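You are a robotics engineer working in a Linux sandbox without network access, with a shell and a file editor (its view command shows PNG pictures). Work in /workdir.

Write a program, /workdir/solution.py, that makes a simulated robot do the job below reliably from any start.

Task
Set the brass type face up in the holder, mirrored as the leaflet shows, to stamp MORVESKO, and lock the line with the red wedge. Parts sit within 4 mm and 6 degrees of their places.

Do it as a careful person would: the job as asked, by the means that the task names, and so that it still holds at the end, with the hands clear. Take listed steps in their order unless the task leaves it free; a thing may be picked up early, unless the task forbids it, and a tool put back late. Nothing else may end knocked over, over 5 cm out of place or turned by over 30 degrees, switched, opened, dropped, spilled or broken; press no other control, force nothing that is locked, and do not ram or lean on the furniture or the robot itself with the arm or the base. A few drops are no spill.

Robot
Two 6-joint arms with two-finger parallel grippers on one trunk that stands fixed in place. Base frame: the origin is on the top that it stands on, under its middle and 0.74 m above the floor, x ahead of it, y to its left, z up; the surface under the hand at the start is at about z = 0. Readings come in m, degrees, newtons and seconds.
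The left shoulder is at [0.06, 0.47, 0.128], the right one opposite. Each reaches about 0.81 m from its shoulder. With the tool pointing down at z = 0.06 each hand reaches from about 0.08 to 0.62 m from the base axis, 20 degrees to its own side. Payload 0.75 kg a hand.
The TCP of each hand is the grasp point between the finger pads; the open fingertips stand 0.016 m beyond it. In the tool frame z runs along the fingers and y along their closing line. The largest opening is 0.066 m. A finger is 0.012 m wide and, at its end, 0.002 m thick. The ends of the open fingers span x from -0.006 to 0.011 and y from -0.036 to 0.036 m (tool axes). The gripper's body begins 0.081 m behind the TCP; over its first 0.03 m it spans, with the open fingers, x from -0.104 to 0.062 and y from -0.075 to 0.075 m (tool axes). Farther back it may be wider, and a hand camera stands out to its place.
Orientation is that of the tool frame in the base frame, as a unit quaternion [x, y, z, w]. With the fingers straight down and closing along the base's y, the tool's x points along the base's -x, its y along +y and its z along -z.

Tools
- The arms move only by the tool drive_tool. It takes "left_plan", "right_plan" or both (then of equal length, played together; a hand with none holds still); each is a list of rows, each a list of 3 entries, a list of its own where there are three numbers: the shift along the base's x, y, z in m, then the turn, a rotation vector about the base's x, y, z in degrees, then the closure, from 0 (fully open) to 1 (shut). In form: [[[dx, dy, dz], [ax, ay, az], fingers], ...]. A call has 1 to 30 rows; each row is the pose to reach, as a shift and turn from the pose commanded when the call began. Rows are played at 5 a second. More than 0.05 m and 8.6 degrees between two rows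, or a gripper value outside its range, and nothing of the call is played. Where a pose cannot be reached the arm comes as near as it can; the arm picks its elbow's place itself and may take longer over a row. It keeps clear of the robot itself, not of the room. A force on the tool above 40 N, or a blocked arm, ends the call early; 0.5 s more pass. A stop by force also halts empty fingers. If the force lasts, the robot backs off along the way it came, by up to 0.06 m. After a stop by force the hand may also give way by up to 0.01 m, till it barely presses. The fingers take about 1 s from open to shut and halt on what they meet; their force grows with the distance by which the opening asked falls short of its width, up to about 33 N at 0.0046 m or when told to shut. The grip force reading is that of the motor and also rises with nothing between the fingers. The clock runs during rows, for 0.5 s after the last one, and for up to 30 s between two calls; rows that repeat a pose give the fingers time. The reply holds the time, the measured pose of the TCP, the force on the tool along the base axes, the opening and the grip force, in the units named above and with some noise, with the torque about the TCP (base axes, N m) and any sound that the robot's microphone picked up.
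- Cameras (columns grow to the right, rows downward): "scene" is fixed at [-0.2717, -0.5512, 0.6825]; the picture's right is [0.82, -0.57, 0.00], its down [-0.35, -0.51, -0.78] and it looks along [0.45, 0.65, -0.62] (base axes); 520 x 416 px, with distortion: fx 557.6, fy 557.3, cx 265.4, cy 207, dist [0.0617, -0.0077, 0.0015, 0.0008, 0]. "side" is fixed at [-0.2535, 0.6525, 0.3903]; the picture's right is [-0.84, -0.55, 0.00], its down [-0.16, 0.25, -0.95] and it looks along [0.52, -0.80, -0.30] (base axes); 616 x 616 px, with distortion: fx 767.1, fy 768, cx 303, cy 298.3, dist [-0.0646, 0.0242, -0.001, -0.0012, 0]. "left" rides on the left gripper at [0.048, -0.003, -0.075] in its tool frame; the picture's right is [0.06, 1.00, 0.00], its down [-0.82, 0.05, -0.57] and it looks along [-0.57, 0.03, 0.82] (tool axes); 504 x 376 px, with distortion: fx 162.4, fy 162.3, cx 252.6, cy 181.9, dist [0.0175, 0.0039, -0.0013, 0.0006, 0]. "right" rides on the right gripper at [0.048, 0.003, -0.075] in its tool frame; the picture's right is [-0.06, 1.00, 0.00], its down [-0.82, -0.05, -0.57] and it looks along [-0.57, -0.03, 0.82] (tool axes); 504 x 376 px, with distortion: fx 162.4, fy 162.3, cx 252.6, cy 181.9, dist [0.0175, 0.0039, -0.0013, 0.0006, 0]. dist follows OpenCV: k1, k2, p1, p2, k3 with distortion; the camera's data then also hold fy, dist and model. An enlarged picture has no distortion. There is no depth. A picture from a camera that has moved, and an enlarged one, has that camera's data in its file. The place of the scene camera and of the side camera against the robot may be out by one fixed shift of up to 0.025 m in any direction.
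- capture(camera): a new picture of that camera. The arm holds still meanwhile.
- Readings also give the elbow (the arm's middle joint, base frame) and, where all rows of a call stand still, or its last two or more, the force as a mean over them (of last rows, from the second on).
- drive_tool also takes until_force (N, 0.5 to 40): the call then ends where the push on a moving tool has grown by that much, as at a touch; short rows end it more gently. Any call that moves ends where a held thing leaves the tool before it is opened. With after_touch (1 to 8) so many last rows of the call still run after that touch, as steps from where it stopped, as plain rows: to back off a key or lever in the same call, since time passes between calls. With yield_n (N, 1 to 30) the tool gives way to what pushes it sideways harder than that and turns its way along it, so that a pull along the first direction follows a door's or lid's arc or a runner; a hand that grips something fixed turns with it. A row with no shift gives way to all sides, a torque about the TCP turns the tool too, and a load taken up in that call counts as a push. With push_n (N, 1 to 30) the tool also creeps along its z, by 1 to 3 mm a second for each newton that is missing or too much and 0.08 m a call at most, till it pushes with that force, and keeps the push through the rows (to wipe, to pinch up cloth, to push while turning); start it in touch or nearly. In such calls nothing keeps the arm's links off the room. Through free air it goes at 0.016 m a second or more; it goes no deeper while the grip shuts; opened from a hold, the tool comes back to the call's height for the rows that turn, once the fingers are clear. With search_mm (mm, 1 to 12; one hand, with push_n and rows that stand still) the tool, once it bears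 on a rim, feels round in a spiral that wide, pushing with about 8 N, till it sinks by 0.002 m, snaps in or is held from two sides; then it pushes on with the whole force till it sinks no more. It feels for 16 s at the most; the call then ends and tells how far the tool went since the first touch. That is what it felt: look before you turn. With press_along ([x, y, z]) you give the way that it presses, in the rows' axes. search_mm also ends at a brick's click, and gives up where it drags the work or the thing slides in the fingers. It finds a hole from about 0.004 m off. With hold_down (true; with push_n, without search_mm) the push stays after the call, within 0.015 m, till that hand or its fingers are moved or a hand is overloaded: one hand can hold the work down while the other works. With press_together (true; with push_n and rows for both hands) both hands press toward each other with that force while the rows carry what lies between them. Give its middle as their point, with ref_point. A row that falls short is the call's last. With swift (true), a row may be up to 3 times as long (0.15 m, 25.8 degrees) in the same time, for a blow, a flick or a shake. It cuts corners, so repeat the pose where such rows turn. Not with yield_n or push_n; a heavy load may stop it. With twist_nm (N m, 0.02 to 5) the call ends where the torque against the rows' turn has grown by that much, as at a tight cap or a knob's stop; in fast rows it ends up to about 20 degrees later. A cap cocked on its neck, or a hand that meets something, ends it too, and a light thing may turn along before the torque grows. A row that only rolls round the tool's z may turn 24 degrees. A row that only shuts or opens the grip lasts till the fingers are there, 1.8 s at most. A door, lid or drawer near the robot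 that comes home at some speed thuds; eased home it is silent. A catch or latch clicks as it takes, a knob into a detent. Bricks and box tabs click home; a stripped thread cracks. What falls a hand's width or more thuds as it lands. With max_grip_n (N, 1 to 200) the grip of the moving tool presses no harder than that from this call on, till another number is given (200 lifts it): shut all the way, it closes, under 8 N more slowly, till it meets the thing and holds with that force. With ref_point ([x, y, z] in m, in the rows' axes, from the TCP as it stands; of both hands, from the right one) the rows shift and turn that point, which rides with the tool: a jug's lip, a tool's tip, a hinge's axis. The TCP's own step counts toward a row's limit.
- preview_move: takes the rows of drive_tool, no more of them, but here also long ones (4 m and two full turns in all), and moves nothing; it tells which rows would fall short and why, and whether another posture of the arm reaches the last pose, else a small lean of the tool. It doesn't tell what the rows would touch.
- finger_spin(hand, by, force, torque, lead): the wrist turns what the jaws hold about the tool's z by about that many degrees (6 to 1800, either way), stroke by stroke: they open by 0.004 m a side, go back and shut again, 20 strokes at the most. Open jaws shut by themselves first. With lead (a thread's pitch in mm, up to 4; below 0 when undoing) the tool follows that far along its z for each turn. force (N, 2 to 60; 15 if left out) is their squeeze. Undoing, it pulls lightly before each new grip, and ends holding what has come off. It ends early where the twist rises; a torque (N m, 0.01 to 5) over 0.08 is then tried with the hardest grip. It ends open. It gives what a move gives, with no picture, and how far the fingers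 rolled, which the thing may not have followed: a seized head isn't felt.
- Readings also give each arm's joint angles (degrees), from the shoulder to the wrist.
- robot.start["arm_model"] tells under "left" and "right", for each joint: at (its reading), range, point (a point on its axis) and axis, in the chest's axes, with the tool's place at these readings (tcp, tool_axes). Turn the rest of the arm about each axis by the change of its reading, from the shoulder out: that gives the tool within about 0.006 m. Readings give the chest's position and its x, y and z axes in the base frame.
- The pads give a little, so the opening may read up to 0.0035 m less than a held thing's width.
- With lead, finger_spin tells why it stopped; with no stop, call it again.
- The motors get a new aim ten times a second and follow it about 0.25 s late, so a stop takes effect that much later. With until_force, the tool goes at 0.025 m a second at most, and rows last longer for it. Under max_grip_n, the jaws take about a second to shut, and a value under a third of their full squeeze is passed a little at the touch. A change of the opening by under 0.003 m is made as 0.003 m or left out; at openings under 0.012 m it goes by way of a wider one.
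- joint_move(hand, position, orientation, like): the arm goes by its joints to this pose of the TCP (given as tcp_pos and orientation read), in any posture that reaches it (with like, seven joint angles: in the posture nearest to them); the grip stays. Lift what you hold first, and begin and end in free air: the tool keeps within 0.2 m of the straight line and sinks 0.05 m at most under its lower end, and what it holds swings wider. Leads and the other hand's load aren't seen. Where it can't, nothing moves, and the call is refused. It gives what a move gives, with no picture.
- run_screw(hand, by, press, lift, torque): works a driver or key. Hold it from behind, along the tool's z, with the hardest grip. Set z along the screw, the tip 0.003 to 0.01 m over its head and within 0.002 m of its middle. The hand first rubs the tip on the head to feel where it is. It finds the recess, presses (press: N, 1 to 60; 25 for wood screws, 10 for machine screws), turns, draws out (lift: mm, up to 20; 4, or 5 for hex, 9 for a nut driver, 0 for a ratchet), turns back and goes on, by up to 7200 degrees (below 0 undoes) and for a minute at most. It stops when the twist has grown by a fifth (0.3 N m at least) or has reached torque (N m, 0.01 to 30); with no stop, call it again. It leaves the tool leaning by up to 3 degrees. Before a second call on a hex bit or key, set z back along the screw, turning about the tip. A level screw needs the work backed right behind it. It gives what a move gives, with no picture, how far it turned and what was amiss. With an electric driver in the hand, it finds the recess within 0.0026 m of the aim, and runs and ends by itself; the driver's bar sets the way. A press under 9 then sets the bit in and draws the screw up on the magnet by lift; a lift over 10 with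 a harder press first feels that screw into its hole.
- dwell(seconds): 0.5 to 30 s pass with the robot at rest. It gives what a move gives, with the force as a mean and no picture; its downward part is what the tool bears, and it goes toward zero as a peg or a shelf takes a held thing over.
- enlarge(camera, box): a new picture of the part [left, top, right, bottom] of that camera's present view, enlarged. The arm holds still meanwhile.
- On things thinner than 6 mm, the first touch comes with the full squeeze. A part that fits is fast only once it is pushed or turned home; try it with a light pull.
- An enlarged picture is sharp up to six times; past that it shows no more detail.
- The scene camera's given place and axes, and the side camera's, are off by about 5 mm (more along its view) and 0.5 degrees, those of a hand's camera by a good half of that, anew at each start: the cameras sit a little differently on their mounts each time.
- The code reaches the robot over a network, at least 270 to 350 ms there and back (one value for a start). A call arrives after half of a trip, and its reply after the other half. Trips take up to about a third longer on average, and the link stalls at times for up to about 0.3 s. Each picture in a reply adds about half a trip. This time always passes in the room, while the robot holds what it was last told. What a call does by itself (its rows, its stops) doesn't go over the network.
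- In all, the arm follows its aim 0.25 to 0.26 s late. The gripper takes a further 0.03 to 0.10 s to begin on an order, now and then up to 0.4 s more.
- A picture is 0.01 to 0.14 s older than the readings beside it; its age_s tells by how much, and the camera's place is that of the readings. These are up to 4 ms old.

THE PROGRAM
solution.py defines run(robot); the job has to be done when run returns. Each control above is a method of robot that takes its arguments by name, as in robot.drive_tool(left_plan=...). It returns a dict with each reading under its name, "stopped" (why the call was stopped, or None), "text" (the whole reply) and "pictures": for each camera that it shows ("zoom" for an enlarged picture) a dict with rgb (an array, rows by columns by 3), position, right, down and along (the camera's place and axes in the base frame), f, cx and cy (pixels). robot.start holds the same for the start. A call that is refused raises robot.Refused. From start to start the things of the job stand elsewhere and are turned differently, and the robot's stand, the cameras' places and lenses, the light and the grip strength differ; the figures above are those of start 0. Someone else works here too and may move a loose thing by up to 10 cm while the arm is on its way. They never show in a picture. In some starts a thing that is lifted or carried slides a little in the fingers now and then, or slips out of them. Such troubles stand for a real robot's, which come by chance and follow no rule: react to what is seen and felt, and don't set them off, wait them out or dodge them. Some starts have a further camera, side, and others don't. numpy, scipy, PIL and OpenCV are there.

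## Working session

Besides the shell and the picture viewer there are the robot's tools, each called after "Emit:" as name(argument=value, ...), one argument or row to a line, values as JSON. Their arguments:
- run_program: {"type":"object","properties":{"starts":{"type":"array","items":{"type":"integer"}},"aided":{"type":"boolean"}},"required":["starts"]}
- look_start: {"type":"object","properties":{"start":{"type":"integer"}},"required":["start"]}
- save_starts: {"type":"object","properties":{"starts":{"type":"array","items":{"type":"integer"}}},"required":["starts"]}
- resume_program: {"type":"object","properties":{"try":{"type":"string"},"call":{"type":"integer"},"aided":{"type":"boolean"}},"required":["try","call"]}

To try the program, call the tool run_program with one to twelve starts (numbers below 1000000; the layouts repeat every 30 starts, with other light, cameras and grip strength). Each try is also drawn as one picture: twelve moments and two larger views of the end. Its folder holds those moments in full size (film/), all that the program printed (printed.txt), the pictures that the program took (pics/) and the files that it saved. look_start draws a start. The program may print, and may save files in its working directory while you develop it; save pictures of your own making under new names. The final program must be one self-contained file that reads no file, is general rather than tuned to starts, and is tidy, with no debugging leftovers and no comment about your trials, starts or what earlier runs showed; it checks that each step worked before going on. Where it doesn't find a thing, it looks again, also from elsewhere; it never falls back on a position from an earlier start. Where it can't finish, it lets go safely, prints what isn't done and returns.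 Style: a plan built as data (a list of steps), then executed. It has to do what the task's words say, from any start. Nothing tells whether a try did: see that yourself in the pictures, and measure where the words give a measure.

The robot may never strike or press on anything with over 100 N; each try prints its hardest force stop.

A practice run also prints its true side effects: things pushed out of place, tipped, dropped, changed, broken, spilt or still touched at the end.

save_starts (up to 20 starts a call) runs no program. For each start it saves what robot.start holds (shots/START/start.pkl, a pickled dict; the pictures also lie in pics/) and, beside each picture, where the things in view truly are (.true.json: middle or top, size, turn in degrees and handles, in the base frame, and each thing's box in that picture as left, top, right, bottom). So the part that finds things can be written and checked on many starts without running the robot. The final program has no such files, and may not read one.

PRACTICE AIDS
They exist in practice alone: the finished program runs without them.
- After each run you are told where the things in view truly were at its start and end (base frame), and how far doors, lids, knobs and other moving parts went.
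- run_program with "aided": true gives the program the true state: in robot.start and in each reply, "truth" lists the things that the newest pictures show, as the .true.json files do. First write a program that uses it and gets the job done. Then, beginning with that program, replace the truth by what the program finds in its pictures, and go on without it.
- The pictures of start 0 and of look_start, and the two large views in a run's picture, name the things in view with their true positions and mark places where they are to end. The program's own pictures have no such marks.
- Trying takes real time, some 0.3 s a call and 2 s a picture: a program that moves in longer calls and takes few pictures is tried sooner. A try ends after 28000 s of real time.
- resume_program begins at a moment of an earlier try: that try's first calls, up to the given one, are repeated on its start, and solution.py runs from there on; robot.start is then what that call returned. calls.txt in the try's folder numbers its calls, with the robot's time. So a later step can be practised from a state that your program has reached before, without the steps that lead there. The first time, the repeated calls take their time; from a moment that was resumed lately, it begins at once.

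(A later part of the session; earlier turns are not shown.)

```bash
cd /workdir && ls && wc -l src/*.py devtail.py && cat build.sh && cat devtail.py && cat src/10_geometry.py src/20_camera.py
```

```text
__pycache__
build.sh
core.py
dev.py
devtail.py
kin.py
pics
runs
shots
solution.py
src
start0
tmp
vis.py
  131 src/10_geometry.py
  280 src/20_camera.py
  317 src/30_arm.py
  335 src/40_seeing.py
  150 src/50_room.py
  140 src/60_plans.py
  505 src/70_job.py
   86 devtail.py
 1944 total
#!/bin/sh
cd /workdir; cat src/*.py > core.py
if [ "$1" = final ]; then cp core.py solution.py; else cat core.py devtail.py > solution.py; fi
python -c "import solution"


# ======== development tracing
import pickle as _pk, time as _time, traceback as _tb
np.set_printoptions(precision=1, suppress=True, linewidth=220)
class _Rb:
    def __init__(s, r): s.r=r; s.start=r.start; s.Refused=r.Refused; s.n=0; s.t=0; s.notes=[]; s.last=r.start
    def __getattr__(s, name):
        f=getattr(s.r,name)
        def g(**kw):
            s.n+=1; out=f(**kw); s.t=out.get('t',s.t); s.last=out
            s.notes.append(('call',s.n,name,kw,{k:v for k,v in out.items() if k!='pictures'}))
            if out.get('stopped') or 'out of reach' in out.get('text','') or 'hear' in out.get('text','') or 'sound' in out.get('text',''):
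                _say('!!',name,out.get('stopped'),[l for l in out['text'].split('\n') if 'reach' in l or 'sound' in l or 'hear' in l])
            return out
        return g
_rb=None; _stack=[]
def _say(*a): print('%4d %5.0f'%(_rb.n,_rb.t),'  '*len(_stack),*a,flush=True)
def _fmt(a):
    if isinstance(a,Piece): return '%s%s%s y%d%s'%(a.kind[:6],'' if a.sure else '?',a.place/MM,heading(a.frame[:3,0])/DEG,'' if a.upright else ' z%s'%(a.frame[:3,2]*10))
    if isinstance(a,Hold): return a.hand.name+' g%s'%(a.grip[:3,3]/MM)
    if isinstance(a,Hand): return a.name
    if isinstance(a,View): return 'view'
    if isinstance(a,np.ndarray) and a.shape==(4,4): return '%s y%d l%d'%(a[:3,3]/MM,heading(a[:3,0])/DEG,np.arccos(min(1,abs(a[2,2])))/DEG)
    if isinstance(a,np.ndarray): return str(a/MM)
    if isinstance(a,(tuple,list)): return ' '.join(map(_fmt,a))
    return str(a)
def _wrap(cls,name,before=True,after=False):
    f=getattr(cls,name)
    def g(self,*a,**k):
        if before: _say(name,_fmt(a))
        _stack.append(name)
        try: out=f(self,*a,**k)
        except Trouble as e:
            if not getattr(e,'told',0): e.told=1; _say('TROUBLE',e)
            raise
        finally: _stack.pop()
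        if after: _say(name,'->',_fmt(out))
        return out
    setattr(cls,name,g)
for _n in ('pick','put_down','insert','recover','find_label'): _wrap(Job,_n)
for _n in ('travel','examine','find','set_piece','inspect','survey','sight_fingertips','press_wedge'): _wrap(Job,_n,False)
_wrap(Job,'relocate',False,True); _wrap(Bench,'replace'); _wrap(Planner,'next_move',False)
PLAN=[(t,getattr(Job,f.__name__),*a) for t,f,*a in PLAN]
def _wrapf(name,show):
    f=globals()[name]
    def g(*a,**k):
        out=f(*a,**k); s=show(out,*a)
        if s: _say(name,s)
        return out
    globals()[name]=g
_d=lambda a,b:'None' if a is None else str((difference(a,b)/[MM,MM,MM,DEG,DEG,DEG])[[0,1,5]])
_wrapf("refind",lambda o,v,p,*a:_stack[-1]!="relocate" and p.kind+' '+_d(o,p.frame))
_wrapf('fit_holder',lambda o,v,f,*a:_d(o,f))
_wrapf('bears_label',lambda o,*a:o is not None and str(o))
_wrapf('sight_fingers',lambda o,h:'%s %s %s'%(h.name,o,h.eye[:3,3]/MM))
def _hook(name,after):
    f=getattr(Hand,name)
    def g(self,*a,**k):
        out=f(self,*a,**k); after(self,out,a,k); return out
    setattr(Hand,name,g)
def _note(h,v,a,k):
    b=_job.bench
    _rb.notes.append(('view',_rb.n,h.name,v.frame,v.measured,h.eye,MAT_TINT/np.median(h.tints,0) if h.tints else np.ones(3),h.opening,list(_stack),
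        [(p.kind,p.frame.copy(),p.sure) for p in b.loose+b.line],b.holder,_job.held and (_job.held[0].kind,_job.held[1].grip)))
    if v.dist.any():
        m=difference(v.tip,h._before)
        if not v.measured or norm(m[:3])>2*MM: _say('look',h.name,v.measured,m[:3]/MM)
_look=Hand.look
def _l(self): self._before=self.tip; return _look(self)
Hand.look=_l
_hook('look',_note); _hook('zoom',_note)
_hook('move',lambda h,o,a,k:_stack and _stack[-1] in('insert','put_down','press_wedge') and k.get('pace',1)<7*MM and _say('moved',difference(h.tip,a[-1])[:3]/MM,np.array(h.reading[h.name+'_force'])))
_hook('settle',lambda h,o,a,k:norm(o[:3])>1.5*MM and _say('settle',o[:3]/MM))
_hook('set_opening',lambda h,o,a,k:a[0]==0 and _say('shut',round(h.opening/MM,2),h.reading[h.name+'_gripper_force']))
_init=Job.__init__
def _i(self,robot):
    global _job; _init(self,robot); _job=self
Job.__init__=_i
_run=run
def run(robot):
    global _rb; _rb=_Rb(robot); t0=_time.time()
    try: _run(_rb)
    finally:
        b=_job.bench; _pk.dump(dict(notes=_rb.notes,mat=b.mat,leaflet=b.leaflet,origin=_job.hands[0].ruling.origin),open('notes.pkl','wb'))
        print('origin',_job.hands[0].ruling.origin*1000,'calls',_rb.n,'real',round(_time.time()-t0),'cpu',round(_time.process_time()))
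"""Set brass type in its holder and lock the line with the wedge.

Lengths are in metres. The world frame is tied to the ruling of the cutting mat, which every
hand-camera picture measures; each arm is calibrated against it while it works.
"""
from copy import copy
from dataclasses import dataclass, replace
from functools import cached_property, lru_cache
from itertools import islice, product

import cv2
import numpy as np
from numpy.linalg import inv, norm
from scipy import ndimage
from scipy.optimize import least_squares
from scipy.spatial.transform import Rotation

LINE = "MORVESKO"
WEDGE, UNREAD = "wedge", "unread type"
SEQUENCE = [*LINE, WEDGE]
ALIKE_TURNS = {"O": (0, 180, 90, 270), "S": (0, 180)}
MM = 0.001
DEG = np.pi / 180

MAT_Z = 12 * MM
MAT_TINT = np.array([0.66, 1.0, 0.82])
RULING = 10 * MM
BOLD_RULING = 50 * MM

TYPE_DEPTH, TYPE_HEIGHT, RELIEF = 18 * MM, 21 * MM, 2 * MM
TYPE_WIDTHS = {"M": 19.0, "O": 17.2, "R": 14.9, "V": 16.1, "E": 13.2, "S": 14.0, "K": 15.5,
               "N": 16.7, "A": 18.0, "T": 14.5, UNREAD: 17.0}
WEDGE_SIZE = np.array([20, 18, 20.5]) * MM

# The holder's frame lies in the middle of the slot's mouth, with x toward the handle.
HOLDER_TOP = MAT_Z + 24 * MM
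HOLDER_HALF = np.array([20.75, 86.2]) * MM
SLOT_HALF_LENGTH, SLOT_DEPTH = 74.3 * MM, 12 * MM

# Outlines of the mirrored faces in tenths of a millimetre, counterclockwise around the metal.
GLYPHS = {
    "M": [[-80, 70, -80, -70, -55, -70, -55, 23, 0, -54, 55, 24, 55, -70, 80, -70, 80, 70, 55, 70, 0, -10, -55, 70]],
    "O": [[value for angle in np.arange(20) * sense * np.pi / 10 for value in (a * np.cos(angle), b * np.sin(angle))]
          for a, b, sense in ((72, 70, 1), (46, 44, -1))],
    "R": [[60, 70, -13, 69, -28, 64, -43, 55, -50, 46, -56, 34, -56, 19, -50, 7, -40, -4, -20, -14, -60, -62,
           -61, -70, -32, -70, 10, -18, 35, -18, 35, -69, 60, -69],
          [-30, 28, -24, 36, -10, 43, 34, 44, 35, 9, 1, 8, -14, 11, -27, 19]],
    "V": [[-66, 70, -10, -68, 10, -69, 67, 70, 40, 70, 0, -25, -39, 69]],
    "E": [[-52, 70, -51, 44, 26, 44, 26, 13, -32, 12, -31, -13, 26, -13, 26, -44, -52, -44, -52, -70, 52, -70, 52, 70]],
    "S": [[-5, 70, -25, 66, -42, 56, -50, 44, -30, 28, -24, 36, -15, 42, -4, 44, 10, 44, 26, 35, 27, 26, 22, 20,
           12, 16, -20, 11, -38, 2, -51, -12, -55, -30, -48, -47, -34, -60, -16, -67, 4, -68, 23, -65, 40, -56,
           50, -42, 30, -27, 24, -35, 14, -40, -10, -42, -26, -33, -27, -24, -22, -18, -14, -14, 20, -9, 38, -1,
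           50, 13, 54, 32, 48, 49, 34, 62, 16, 69]],
    "K": [[-63, 69, -62, 60, 2, 8, -63, -62, -63, -69, -34, -69, 21, -9, 38, -22, 38, -69, 63, -69, 63, 69,
           38, 69, 37, 12, -33, 70]],
    "N": [[-69, 69, -69, -69, -43, -70, 43, 29, 43, -69, 69, -69, 69, 69, 44, 70, -43, -29, -43, 69]],
    "A": [[-9, 69, -75, -64, -76, -70, -48, -70, -33, -40, 33, -39, 49, -70, 75, -70, 75, -64, 10, 69],
          [0, 30, 21, -14, -21, -13]],
    "T": [[-58, 70, -57, 42, -13, 43, -13, -70, 13, -70, 13, 42, 58, 42, 58, 69]],
}


class Trouble(Exception):
    """A step did not work."""


# ---------------------------------------------------------------------------- geometry

def unit(vector):
    return vector / norm(vector, axis=-1, keepdims=True)


def turn(rotvec):
    return Rotation.from_rotvec(rotvec).as_matrix()


def pose(rotation=np.eye(3), position=(0, 0, 0)):
    rotation = np.asarray(rotation)
    out = np.zeros(rotation.shape[:-2] + (4, 4))
    out[..., :3, :3], out[..., :3, 3], out[..., 3, 3] = rotation, position, 1
    return out


def shift(x=0.0, y=0.0, z=0.0):
    return pose(position=(x, y, z))


def spin(x=0.0, y=0.0, z=0.0):
    return pose(turn((x, y, z)))


def carry(frame, points):
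    """Points given in a frame, expressed in that frame's parent."""
    return np.asarray(points) @ frame[:3, :3].T + frame[:3, 3]


def difference(a, b):
    """Shift and rotation vector that lead from pose b to pose a."""
    rotation = Rotation.from_matrix(a[..., :3, :3] @ np.swapaxes(b[..., :3, :3], -1, -2))
    return np.concatenate([a[..., :3, 3] - b[..., :3, 3], rotation.as_rotvec()], -1)


def nudged(frame, step):
    """The frame shifted by step[:3] and turned about its own origin by step[3:]."""
    return pose(turn(step[3:]) @ frame[:3, :3], frame[:3, 3] + step[:3])


def heading(vector):
    return np.arctan2(vector[1], vector[0])


def box(frame, low, high):
    """A box between two corners in a frame, as its own frame and half sizes."""
    return frame @ shift(*np.add(low, high) / 2), np.subtract(high, low) / 2


def box_corners(frame, half):
    return carry(frame, np.array(list(product((-1, 1), repeat=3))) * half)


def box_distance(frame, half, points):
    """Distance of points from a box, negative inside it."""
    beyond = np.abs((points - frame[:3, 3]) @ frame[:3, :3]) - half
    return norm(np.maximum(beyond, 0), axis=-1) + np.minimum(beyond.max(-1), 0)


def hand_down(x, y, z, yaw=0.0, lean=0.0):
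    """Fingertip pose; at yaw 0 the camera is on the -x side, and lean > 0 lowers its side."""
    return shift(x, y, z) @ spin(z=yaw) @ spin(y=np.pi - lean)


# ---------------------------------------------------------------------------- pictures

class View:
    """A picture with its lens; frame is the best known pose of the camera."""

    def __init__(self, picture):
        self.rgb = np.asarray(picture["rgb"], np.float32)
        self.size = np.array(self.rgb.shape[1::-1])
        self.focal = np.array([picture["f"], picture.get("fy", picture["f"])])
        self.centre = np.array([picture["cx"], picture["cy"]])
        self.dist = np.asarray(picture.get("dist", np.zeros(5)), float)
        axes = np.column_stack([picture["right"], picture["down"], picture["along"]])
        self.frame = pose(Rotation.from_matrix(axes).as_matrix(), picture["position"])
        self.tip, self.measured = None, False
        self.visible = np.pad(np.ones(self.size[::-1] - 4, np.uint8), 2)

    def _distort(self, flat):
        if not self.dist.any():
            return flat
        k1, k2, p1, p2, k3 = self.dist
        x, y = flat[..., 0], flat[..., 1]
        r = x * x + y * y
        gain = 1 + r * (k1 + r * (k2 + r * k3))
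        return np.stack([x * gain + 2 * p1 * x * y + p2 * (r + 2 * x * x),
                         y * gain + p1 * (r + 2 * y * y) + 2 * p2 * x * y], -1)

    def rays(self, pixels):
        """Lines of sight in the camera's axes."""
        seen = (np.asarray(pixels, float) - self.centre) / self.focal
        flat = seen.copy()
        for _ in range(8):
            flat += 0.9 * (seen - self._distort(flat))
        return np.concatenate([flat, np.ones(flat.shape[:-1] + (1,))], -1)

    def project(self, points):
        local = (np.asarray(points) - self.frame[:3, 3]) @ self.frame[:3, :3]
        flat = local[..., :2] / np.maximum(local[..., 2:], 1e-3)
        return self._distort(flat) * self.focal + self.centre

    def at_height(self, pixels, z):
        rays = self.rays(pixels) @ self.frame[:3, :3].T
        eye = self.frame[:3, 3]
        return eye + rays * (z - eye[2]) / np.minimum(rays[..., 2:], -1e-3)

    def hide(self, points):
        """Mark what lies behind these points' hull as not to be seen."""
        pixels = np.clip(self.project(points), -5000, 5000).astype(np.int32)
        cv2.fillConvexPoly(self.visible, cv2.convexHull(pixels), 0)

    def without(self, boxes):
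        """The same picture with what lies behind these boxes hidden."""
        view = copy(self)
        view.visible = self.visible.copy()
        for frame, half in boxes:
            corners = box_corners(frame, half + MM)
            if ((corners - self.frame[:3, 3]) @ self.frame[:3, 2]).min() > 0.02:
                view.hide(corners)
        return view

    def shows(self, pixels):
        column, row = np.moveaxis(np.clip(np.round(pixels), 0, self.size - 1).astype(int), -1, 0)
        return self.visible[row, column] > 0

    def scale(self, point):
        """Pixels per metre at that point."""
        return self.focal[0] / max((point - self.frame[:3, 3]) @ self.frame[:3, 2], 0.02)

    def facing(self, frame):
        """Cosine between a frame's z axis and the way to the camera."""
        return frame[:3, 2] @ unit(self.frame[:3, 3] - frame[:3, 3])

    @cached_property
    def _logs(self):
        return cv2.split(np.log(cv2.GaussianBlur(self.rgb, (0, 0), 0.8 if self.dist.any() else 1.5) + 5))

    @cached_property
    def light(self):
        return cv2.GaussianBlur(np.sqrt(self.rgb[..., :2].sum(2)), (0, 0), 0.8)

    @cached_property
    def pale(self):
        return cv2.GaussianBlur(np.sqrt(self.rgb[..., ::2].min(2)), (0, 0), 0.8)

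    @cached_property
    def bright_red(self):
        return cv2.GaussianBlur(np.sqrt(np.maximum(self.rgb[..., 0] - self.rgb[..., 1:].max(2), 0)), (0, 0), 1.0)

    @cached_property
    def brass(self):
        r, g, b = self._logs
        return np.clip((g - b - 1.3 * np.abs(r - g - 0.06)) / 0.55, 0, 1)

    @cached_property
    def red(self):
        r, g, b = self._logs
        return np.clip((r - g - np.abs(g - b)) / 0.8, 0, 1)

    @cached_property
    def grey(self):
        r, g, b = self._logs
        return np.clip(1.2 - np.hypot(r - g, g - b) / 0.35, 0, 1)


def sample(image, pixels):
    return ndimage.map_coordinates(image, [pixels[..., 1], pixels[..., 0]], order=1, mode="nearest")


def mat_tint(rgb):
    """The mat's colour in this picture relative to its green, as a list of one or none."""
    pixels = cv2.blur(rgb, (5, 5))[::4, ::4].reshape(-1, 3) + 1
    r, g, b = pixels.T
    mat = pixels[(g > 1.18 * r) & (g > 30) & (b > 0.5 * g) & (b < 1.25 * g)]
    return [np.median(mat / mat[:, 1:2], 0)] if len(mat) > 0.08 * len(pixels) else []


def mat_mask(rgb):
    r, g, b = cv2.split(cv2.GaussianBlur(rgb, (0, 0), 1.0) + 3)
    return (g > 1.13 * r) & (g > 1.02 * b) & (g > 22) & (b > 0.65 * g)


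def edge_normals(view, points, directions):
    """Pixels of points on an edge, and the normals on the left of the edge's direction."""
    pixels = view.project(points)
    along = unit(view.project(points + directions * 1e-4) - pixels)
    return pixels, np.stack([along[:, 1], -along[:, 0]], 1)


def find_edges(image, pixels, normals, reach):
    """Where the image rises most steeply along each normal, and how steeply."""
    steps = np.arange(-reach - 1, reach + 1.01, 0.5)
    profile = sample(image, pixels[:, None] + normals[:, None] * steps[:, None])
    rise, steps = profile[:, 2:] - profile[:, :-2], steps[1:-1]
    k = np.clip(np.argmax(rise * np.exp(-0.5 * (steps / reach) ** 2), 1), 1, len(steps) - 2)
    before, peak, after = (rise[np.arange(len(k)), k + i] for i in (-1, 0, 1))
    fraction = np.clip(0.5 * (before - after) / np.minimum(before - 2 * peak + after, -1e-9), -1, 1)
    return pixels + normals * (steps[k] + 0.5 * fraction)[:, None], peak


def along_edges(loops, spacing):
    """Points and directions along closed outlines."""
    points, directions = [], []
    for loop in loops:
        for a, b in zip(loop, np.roll(loop, -1, 0)):
            count = max(1, int(norm(b - a) / spacing))
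            points += [a + (b - a) * (k + 0.5) / count for k in range(count)]
            directions += [unit(b - a)] * count
    return np.array(points), np.array(directions)


def fit_edges(frame, outline, sources, spread, reaches):
    """Move a frame till its outline lies on rising edges of the sources (view, image, least rise).

    spread says how far each degree of freedom may go. Returns the frame and the share of points that fit.
    """
    step, share = np.zeros(6), 0.0
    for reach in reaches:
        moved, slopes, misses, found = nudged(frame, step), [], [], []
        points, directions = carry(moved, outline[0]), outline[1] @ moved[:3, :3].T
        for view, image, least_rise in sources:
            pixels, normals = edge_normals(view, points, directions)
            scale = view.scale(moved[:3, 3])
            edges, rise = find_edges(image, pixels, normals, max(reach * scale, 1.5))
            shown = view.shows(pixels)
            gradient = np.stack([((view.project(points + axis) - pixels) * normals).sum(1)
                                 for axis in np.eye(3) * 1e-5], 1) / 1e-5 / scale
            slopes += list(np.hstack([gradient, np.cross(points - moved[:3, 3], gradient)])[shown])
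            misses += list(((edges - pixels) * normals).sum(1)[shown] / scale)
            found += list(rise[shown] > least_rise)
        if sum(found) < 12:
            return frame, 0.0
        slopes, misses, prior = np.array(slopes), np.array(misses), np.diag(1 / np.square(spread))
        weighted = slopes.T * np.array(found) / (1 + (misses / (0.4 * reach)) ** 2) / (0.3 * MM) ** 2
        step += np.linalg.solve(weighted @ slopes + prior, weighted @ misses - prior @ step)
        share = np.mean(np.array(found) & (np.abs(misses) < 0.6 * reach))
    return nudged(frame, step), share


# ---------------------------------------------------------------------------- the mat's ruling

def ruling_pixels(view):
    """Points on thin bright lines of the mat: cell, subpixel place, tangent and strength."""
    sigma = 1.1
    on_mat = cv2.erode(mat_mask(view.rgb).astype(np.uint8), np.ones((5, 5), np.uint8), borderValue=0) > 0
    image = np.log(view.rgb.mean(2) + 8)
    smooth, dx, dy, dxx, dyy, dxy = (ndimage.gaussian_filter(image, sigma, order=order)
                                     for order in (0, (0, 1), (1, 0), (0, 2), (2, 0), (1, 1)))
    a, b = ndimage.gaussian_filter(dxx - dyy, 1.5), ndimage.gaussian_filter(2 * dxy, 1.5)
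    angle = 0.5 * np.arctan2(-b, -a)
    nx, ny = np.cos(angle), np.sin(angle)
    curvature = dxx * nx * nx + 2 * dxy * nx * ny + dyy * ny * ny
    offset = -(dx * nx + dy * ny) / np.minimum(curvature, -1e-9)
    strength = np.hypot(a, b) * sigma ** 2
    ridge = on_mat & (np.abs(offset) < 0.6) & (curvature < 0) & (strength > 0.0025)
    cells = np.argwhere(ridge)[:, ::-1]
    normals = np.stack([nx[ridge], ny[ridge]], -1)
    pixels = cells + offset[ridge, None] * normals
    drops = [sample(smooth, pixels) - sample(smooth, pixels + side * 2.3 * sigma * normals) for side in (1, -1)]
    even = np.minimum(*drops) > 0.25 * np.maximum(*drops)
    return cells[even], pixels[even], normals[even, ::-1] * (-1, 1), strength[ridge][even]


def ruling_rotation(view, cells, rays, tangents, strength):
    """Camera rotation that lays straight strokes along x or y, and the axis of each point's stroke."""
    rotation = view.frame[:3, :3]
    planes, world = unit(np.cross(rays, tangents)) @ rotation.T, rays @ rotation.T
    misfit = np.abs(planes[:, :2]) / np.sqrt(np.maximum(1 - world[:, :2] ** 2, 0.05))
    usable = (misfit.min(1) < 0.35) & (world[:, 2] < -0.4)
    strokes, runs_along = [], np.full(len(rays), -1)
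    for axis in (0, 1):
        members = np.flatnonzero(usable & (misfit.argmin(1) == axis))
        canvas = np.zeros(view.rgb.shape[:2], np.uint8)
        canvas[cells[members, 1], cells[members, 0]] = 1
        labels = cv2.connectedComponents(cv2.dilate(canvas, np.ones((2, 2), np.uint8)))[1]
        labels = labels[cells[members, 1], cells[members, 0]]
        for label in np.flatnonzero(np.bincount(labels, minlength=1) >= 7):
            stroke = members[labels == label]
            values, vectors = np.linalg.eigh(rays[stroke].T @ rays[stroke])
            if np.sqrt(max(values[0], 0) / len(stroke)) * view.focal[0] < 0.6:
                runs_along[stroke] = axis
                weight = min(len(stroke), 50) ** 2 * min(strength[stroke].mean() / 0.008, 1.5)
                strokes.append((vectors[:, 0], vectors[:, 1], axis, weight))
    if len(strokes) < 12:
        return None, runs_along
    planes, directions, axes, weights = map(np.array, zip(*strokes))
    each = np.arange(len(axes)), axes
    for tolerance in (0.15, 0.1, 0.06, 0.04, 0.025, 0.015, 0.012, 0.012):
        world = planes @ rotation.T
        lever = np.maximum(np.abs((directions @ rotation.T)[each]), 0.3)
        error, slope = world[each] / lever, np.cross(world, np.eye(3)[axes]) / lever[:, None]
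        weighted = slope.T * weights / (1 + (error / tolerance) ** 2) ** 2
        rotation = turn(-np.linalg.solve(weighted @ slope + np.eye(3), weighted @ error)) @ rotation
    return rotation, runs_along


def ruling_pose(view):
    """Camera pose against a crossing of two bold lines, and how clearly those stand out; or None."""
    cells, pixels, tangents, strength = ruling_pixels(view)
    if len(pixels) < 150:
        return None
    rays = unit(view.rays(pixels))
    rotation, runs_along = ruling_rotation(view, cells, rays, view.rays(pixels + tangents), strength)
    if rotation is None or min(np.sum(runs_along == 0), np.sum(runs_along == 1)) < 40:
        return None
    kept = runs_along >= 0
    rays, across, strength = rays[kept], 1 - runs_along[kept], strength[kept]
    each, trust = (np.arange(len(rays)), across), np.minimum(strength / 0.01, 1.5)

    world = rays @ rotation.T
    heights = (view.frame[2, 3] - MAT_Z) * np.exp(np.arange(-0.16, 0.16, 0.002))
    spread = (world[:, :2] / -world[:, 2:])[each]
    waves = np.exp(2j * np.pi * heights[:, None] * spread / RULING) * trust * world[:, 2] ** 4
    sums = np.stack([waves[:, across == axis].sum(1) for axis in (0, 1)], 1)
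    best = np.argmax(np.abs(sums).sum(1))
    eye = np.append(-np.angle(sums[best]) / (2 * np.pi) * RULING, MAT_Z + heights[best])

    for tolerance in np.array([2, 2, 1.5, 1, 0.7, 0.5, 0.4, 0.3, 0.3]) * MM:
        world, height = rays @ rotation.T, eye[2] - MAT_Z
        reach = height * world / -world[:, 2:]
        place = (eye + reach)[each]
        gradient = np.eye(3)[across]
        gradient[:, 2] = reach[each] / height
        blur = np.maximum(norm(reach, axis=1) * norm(gradient, axis=1) / 0.13, 0.8)
        slope = np.hstack([np.cross(reach, gradient), gradient]) / blur[:, None]
        error = (place - np.round(place / RULING) * RULING) / blur
        weighted = slope.T * trust / (1 + (error / tolerance) ** 2) ** 2
        step = -np.linalg.solve(weighted @ slope + 1e-7 * np.eye(6), weighted @ error)
        rotation, eye = turn(step[:3]) @ rotation, eye + step[3:]
    fitting = np.abs(error) < 0.5 * MM
    if trust[fitting].sum() < 0.8 * trust.sum():
        return None

    line, clarity = np.round(place / RULING).astype(int) % 5, []
    for axis in (0, 1):
        groups = [strength[fitting & (across == axis) & (line == k)] for k in range(5)]
        boldness = np.array([group.sum() / (len(group) + 10) for group in groups])
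        eye[axis] -= boldness.argmax() * RULING
        clarity.append(boldness.max() / max(np.sort(boldness)[-2], 1e-6))
    return pose(rotation, eye), min(clarity)
```

```bash
cd /workdir && cat src/30_arm.py
```

```text
# ---------------------------------------------------------------------------- the arms

TCP_TO_TIP = shift(3 * MM, 0, 16 * MM)
FULL_OPENING = 66 * MM


class Chain:
    """Closed-form kinematics of an arm, in the joint angles and TCP poses that the robot reads."""

    def __init__(self, start, name):
        model, used = start["arm_model"][name], [0, 1, 3, 4, 5, 6]
        points = np.array(model["point"])[used] + start["chest position"]
        tcp = np.array(model["tcp"]) + start["chest position"]
        self.shoulder, upper = points[1], points[2] - points[1]
        self.lengths = norm([upper, points[4] - points[2], tcp - points[4]], axis=1)
        self.bend = np.arccos(unit(upper)[2]) * np.sign(upper[0]) - model["at"][1] * DEG
        self.sense = np.sign(model["axis"][0][2])
        self.low, self.high = np.array(model["range"])[used].T * DEG + [[3 * DEG], [-3 * DEG]]
        self.low[2] = self.bend + 30 * DEG

    def forward(self, q):
        q = np.asarray(q)
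        swing, pitch = self.sense * q[..., 0], q[..., 1]
        upper = Rotation.from_euler("ZY", np.stack([swing, pitch + self.bend], -1))
        fore = Rotation.from_euler("ZY", np.stack([swing, pitch + q[..., 2]], -1))
        tool = fore * Rotation.from_euler("ZYZ", q[..., 3:] * (self.sense, 1, self.sense))
        links = sum(link.apply((0, 0, length)) for link, length in zip((upper, fore, tool), self.lengths))
        return pose(tool.as_matrix(), self.shoulder + links)

    def wrist(self, tcp):
        return tcp[..., :3, 3] - self.lengths[2] * tcp[..., :3, 2]

    def inverse(self, tcp):
        a, b, _ = self.lengths
        x, y, z = np.moveaxis(self.wrist(tcp) - self.shoulder, -1, 0)
        knee = np.arccos(np.clip((x * x + y * y + z * z - a * a - b * b) / (2 * a * b), -1, 1))
        upper = np.arctan2(np.hypot(x, y), z) - np.arctan2(b * np.sin(knee), a + b * np.cos(knee))
        swing = np.arctan2(y, x)
        fore = Rotation.from_euler("ZY", np.stack([swing, upper + knee], -1)).as_matrix()
        m = np.swapaxes(fore, -1, -2) @ tcp[..., :3, :3]
        return np.stack([self.sense * swing, upper - self.bend, knee + self.bend,
                         self.sense * np.arctan2(m[..., 1, 2], m[..., 0, 2]),
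                         np.arccos(np.clip(m[..., 2, 2], -1, 1)),
                         self.sense * np.arctan2(m[..., 2, 1], -m[..., 2, 0])], -1)


class Halted(Trouble):
    """The robot ended a move by itself."""


class Hand:
    """An arm with its gripper and camera. Poses are true poses of the fingertips' middle."""

    ERROR_SPREAD = np.repeat([0.05, 8 * MM, 2 * MM, 0.005], [6, 3, 3, 3])
    SIGHTING_SPREAD = np.repeat([0.4 * MM, 0.002], 3)
    SMALLEST_STEP = np.array([0.02, 0.05, 0.05, 0.12, 0.12, 0.15]) * DEG

    def __init__(self, robot, name, ruling):
        self.robot, self.name, self.ruling = robot, name, ruling
        self.chain = Chain(robot.start, name)
        self.side = np.sign(self.chain.shoulder[1])
        self.reading = robot.start
        self.mount = inv(self.tcp_as_read) @ View(robot.start["pictures"][name]).frame
        self.errors = np.zeros(15)
        self.sightings, self.tints = [], []
        self.lag = np.array([[-0.15, -1.6, -0.8, -0.1, -0.2, -0.1], [0.15, 0.1, 0.1, 0.1, 0.2, 0.1]]) * DEG
        self.aim, self.aim_known = self.joints, False
        self.closure = 0.0

    # ---- where the hand is

    @property
    def tcp_as_read(self):
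        rotation = Rotation.from_quat(self.reading[self.name + "_orientation"])
        return pose(rotation.as_matrix(), self.reading[self.name + "_tcp_pos"])

    @property
    def joints(self):
        return self.chain.inverse(self.tcp_as_read)

    @property
    def opening(self):
        return self.reading[self.name + "_gripper_width"]

    @property
    def tip(self):
        return self.tip_at(self.joints)

    @property
    def eye(self):
        """The camera's pose in the fingertip frame."""
        return inv(TCP_TO_TIP) @ self.mount

    def _camera_mount(self, errors):
        return self.mount @ pose(turn(errors[12:]), errors[9:12])

    def camera_at(self, q, errors=None):
        errors = self.errors if errors is None else errors
        return shift(*errors[6:9]) @ self.chain.forward(q + errors[:6]) @ self._camera_mount(errors)

    def tip_at(self, q):
        return self.camera_at(q) @ inv(self.eye)

    def joints_for(self, tip):
        tcp = shift(*-self.errors[6:9]) @ tip @ self.eye @ inv(self._camera_mount(self.errors))
        return self.chain.inverse(tcp) - self.errors[:6]

    def slack(self, tip):
        """Least distance of any joint from its limit; negative where the pose is out of reach."""
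        q = self.joints_for(tip)
        return np.minimum(q - self.chain.low, self.chain.high - q).min(-1)

    # ---- calibration

    def learn(self, q, camera):
        """Refit joint offsets, base shift and camera mount to all sightings, the newest most."""
        self.sightings.append((q, camera))
        joints, cameras = map(np.array, zip(*self.sightings))
        weights = np.ones((len(joints), 1)) / self.SIGHTING_SPREAD
        weights[-1] *= 4

        def misfit(errors):
            misses = difference(self.camera_at(joints, errors), cameras) * weights
            return np.append(misses, errors / self.ERROR_SPREAD)

        self.errors = least_squares(misfit, self.errors, x_scale=self.ERROR_SPREAD, max_nfev=5).x

    def _view(self, picture):
        view = View(picture)
        if view.dist.any():
            self.tints += mat_tint(view.rgb)
        if self.tints:
            view.rgb = view.rgb * (MAT_TINT / np.median(self.tints, 0)).astype(np.float32)
        view.frame, view.tip = self.camera_at(self.joints), self.tip
        for finger in finger_points(self.opening):
            view.hide(carry(view.tip, finger))
        return view

    def look(self):
        """A wide picture; where it shows the mat, it also improves the calibration."""
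        view = self._view(self.robot.capture(camera=self.name)["pictures"][self.name])
        camera = self.ruling.locate(view, inv(self.eye), known=len(self.sightings) >= 4)
        if camera is not None:
            self.learn(self.joints, camera)
            view.frame, view.tip, view.measured = camera, camera @ inv(self.eye), True
        return view

    def zoom(self, wide, point, radius):
        """An enlarged picture around a point; wide is a picture taken from the same pose."""
        half = np.clip(radius * wide.scale(point), wide.size[1] / 12, wide.size[1] / 2) * wide.size / wide.size[1]
        middle = np.clip(wide.project(point), half, wide.size - half)
        part = [int(round(value)) for value in (*(middle - half), *(middle + half))]
        view = self._view(self.robot.enlarge(camera=self.name, box=part)["pictures"]["zoom"])
        view.measured = wide.measured
        return view

    # ---- motion

    def take_stand(self, q):
        """Go to these joint angles through free air; afterwards the commanded pose is known exactly."""
        tcp = self.chain.forward(q)
        self.reading = self.robot.joint_move(hand=self.name, position=tcp[:3, 3].tolist(),
                                             orientation=Rotation.from_matrix(tcp[:3, :3]).as_quat().tolist())
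        self.aim_known = not self.reading["stopped"]
        self.aim = np.array(q) if self.aim_known else self.joints

    def back_off(self, height):
        """After a halt: rise to a height and learn the commanded pose anew."""
        self.aim = self.joints
        rise = max(height - self.tip[2, 3], 5 * MM)
        count = int(rise / (15 * MM)) + 1
        rows = [[[0, 0, rise * min(row / count, 1)], [0, 0, 0], self.closure] for row in range(1, count + 3)]
        self.reading = self.robot.drive_tool(**{self.name + "_plan": rows})
        self.take_stand(np.minimum(self.joints, self.chain.high))

    def _rows(self, aims):
        steps = difference(self.chain.forward(aims), self.chain.forward(self.aim))
        return [[step[:3].tolist(), (step[3:] / DEG).tolist(), self.closure] for step in steps]

    def find_swing_limit(self):
        """Ask how far the arm may swing toward the trunk."""
        free, blocked = 55 * DEG, 95 * DEG
        for _ in range(8):
            trial = np.array([(free + blocked) / 2, 0.45, 1.35, 0, np.pi - 1.8, 0])
            rows = self._rows(np.array([np.append(55 * DEG, trial[1:]), trial]))
            reply = self.robot.preview_move(**{self.name + "_plan": rows})
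            free, blocked = (free, trial[0]) if "fall short" in reply["text"] else (trial[0], blocked)
        self.chain.high[0] = free - 0.75 * DEG

    def play(self, targets, **options):
        """Drive through these commanded joint angles, a row each unless a step is too long."""
        aims = [self.aim]
        for target in np.minimum(targets, self.chain.high + (0.25 * DEG, 1, 1, 1, 1, 1)):
            step = difference(*self.chain.forward([target, aims[-1]]))
            count = int(max(norm(step[:3]) / (40 * MM), norm(step[3:]) / (7.5 * DEG))) + 1
            aims += list(np.linspace(aims[-1], target, count + 1)[1:])
        aims = np.array(aims[1:])
        while len(aims):
            too_far = np.append(np.abs(aims - self.aim)[:30].sum(1) > 170 * DEG, True)
            count = max(1, np.argmax(too_far))
            self.reading = self.robot.drive_tool(**{self.name + "_plan": self._rows(aims[:count])}, **options)
            if self.reading["stopped"] or "out of reach" in self.reading["text"]:
                self.aim, self.aim_known = self.joints, False
                raise Halted(self.reading["stopped"] or "a pose was out of reach")
            self.aim, aims = aims[count - 1], aims[count:]

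    def way(self, start, goal, pace):
        """Joint angles along a straight line of the wrist, with the tool's height changing evenly."""
        ends = self.chain.forward([start, goal])
        wrists = self.chain.wrist(ends)
        step = difference(ends[1], ends[0])
        twist = abs((goal - start)[[0, 3, 5]] @ (1, 0, -1)) + abs((goal - start)[[1, 2, 4]].sum())
        count = int(max(1, np.ceil(norm(step[:3]) / pace), np.ceil(max(twist, norm(step[3:])) / (5 * DEG))))
        share = np.linspace(0, 1, count + 1)[1:, None]
        poses = self.chain.forward(start + (goal - start) * share)
        poses[:, :3, 3] += wrists[0] + (wrists[1] - wrists[0]) * share - self.chain.wrist(poses)
        poses[:, 2, 3] = ends[0, 2, 3] + step[2] * share[:, 0]
        return self.chain.inverse(poses)

    def move(self, *tips, pace=30 * MM, free=True):
        """Go straight from pose to pose, leading each joint by its friction; free moves refine that lead."""
        start, aims = self.joints, []
        for goal in map(self.joints_for, tips):
            way = self.way(start, goal, pace)
            steps = np.diff(np.vstack([start, way]), axis=0)
            sense = np.sign(steps) * (np.abs(steps) * len(way) > self.SMALLEST_STEP)
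            led = way + self.lag.mean(0) + sense * np.diff(self.lag, axis=0) / 2
            start, aims = goal, [*aims, *led, led[-1]]
        self.play(aims)
        if free:
            trailing = self.aim - self.joints
            for joint in np.flatnonzero(sense[-1]):
                side = int(sense[-1, joint] > 0)
                self.lag[side, joint] += 0.8 * (trailing[joint] - self.lag[side, joint])

    def settle(self, tip, tolerance=(0.7 * MM,) * 3, tries=6):
        """Repeat the move till the fingertips are within tolerance along the world's axes."""
        for _ in range(tries):
            self.move(tip, pace=15 * MM)
            miss = difference(self.tip, tip)
            if np.all(np.abs(miss[:3]) < tolerance) and norm(miss[3:]) < 0.8 * DEG:
                break
        return miss

    def set_opening(self, opening, **options):
        self.closure = float(np.clip(1 - opening / FULL_OPENING, 0, 1))
        self.play([self.aim] * 2, **options)


class Ruling:
    """Ties camera poses that are known only up to a bold square of the mat to one world frame."""

    def __init__(self):
        self.origin = None

    def locate(self, view, to_tip, known):
        """The camera's true pose, or None; known says that the predicted pose is good to a few mm."""
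        found = ruling_pose(view)
        if found is None:
            return None
        camera, clarity = found
        offset = (view.frame @ to_tip - camera @ to_tip)[:2, 3]
        if self.origin is None and clarity > 1.45:
            self.origin = offset
        if self.origin is None or not (known or clarity > 1.45):
            return None
        period, limit = (BOLD_RULING, 9 * MM if known else 25 * MM) if clarity > 1.45 else (RULING, 2.5 * MM)
        camera[:2, 3] += self.origin + np.round((offset - self.origin) / period) * period
        miss = difference(camera @ to_tip, view.frame @ to_tip)
        return camera if norm(miss[:3]) < limit and norm(miss[3:]) < (3 if known else 12) * DEG else None


def finger_outline(opening):
    """Points and directions on the open fingers' outline as the hand camera sees it."""
    points, directions = [], []
    for side in (-1, 1):
        outer, inner = np.array([4.88, 0, -0.1]) * MM, np.array([-4.88, 0, 0.1]) * MM
        back = outer + np.array([0, 2.46, 0]) * MM
        edges = ((back + np.array([2.64, 8.33, -16]) * MM, back, 16), (outer, inner, 10),
                 (inner, inner + np.array([-5.45, 1.47, -16]) * MM, 14))
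        for a, b, count in edges:
            a, b = ((end + (0, opening / 2, 0)) * (1, side, 1) for end in (a, b)[::side])
            points += [a + (b - a) * share for share in np.linspace(0.12, 0.88, count)]
            directions += [unit(a - b)] * count
    return np.array(points), np.array(directions)


def sight_fingers(hand):
    """Correct the camera's place on the gripper by the open fingertips seen against the mat."""
    wide = hand.look()
    view = hand.zoom(wide, carry(wide.tip, (0, 0, -3 * MM)), 40 * MM)
    view.frame, on_mat = hand.eye, mat_mask(view.rgb)
    if on_mat.mean() < 0.3:
        return False
    image = cv2.GaussianBlur(view.rgb[..., 1].astype(np.float32), (0, 0), 1.0)
    image = np.minimum(image / np.median(image[on_mat]), 0.8)
    points, directions = finger_outline(hand.opening)
    _, normals = edge_normals(view, points, directions)
    trials = np.array(list(product(np.arange(-7, 8) * MM, repeat=3)))
    pixels = view.project(points - trials[:, None])
    offset = trials[np.argmax((sample(image, pixels + 4 * normals) - sample(image, pixels - 4 * normals)).sum(1))]
    for reach in (6, 4, 3, 2):
        pixels, normals = edge_normals(view, points - offset, directions)
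        edges, rise = find_edges(image, pixels, normals, reach)
        clear = rise > 0.04
        if clear.mean() < 0.6:
            return False
        fit = least_squares(lambda mm: ((view.project(points - mm * MM) - edges) * normals).sum(1)[clear],
                            offset / MM, loss="cauchy", f_scale=0.5)
        offset = fit.x * MM
    if np.mean(np.abs(fit.fun) < 1.0) < 0.7:
        return False
    hand.mount = shift(*offset) @ hand.mount
    hand.learn(*hand.sightings.pop())
    return True
```

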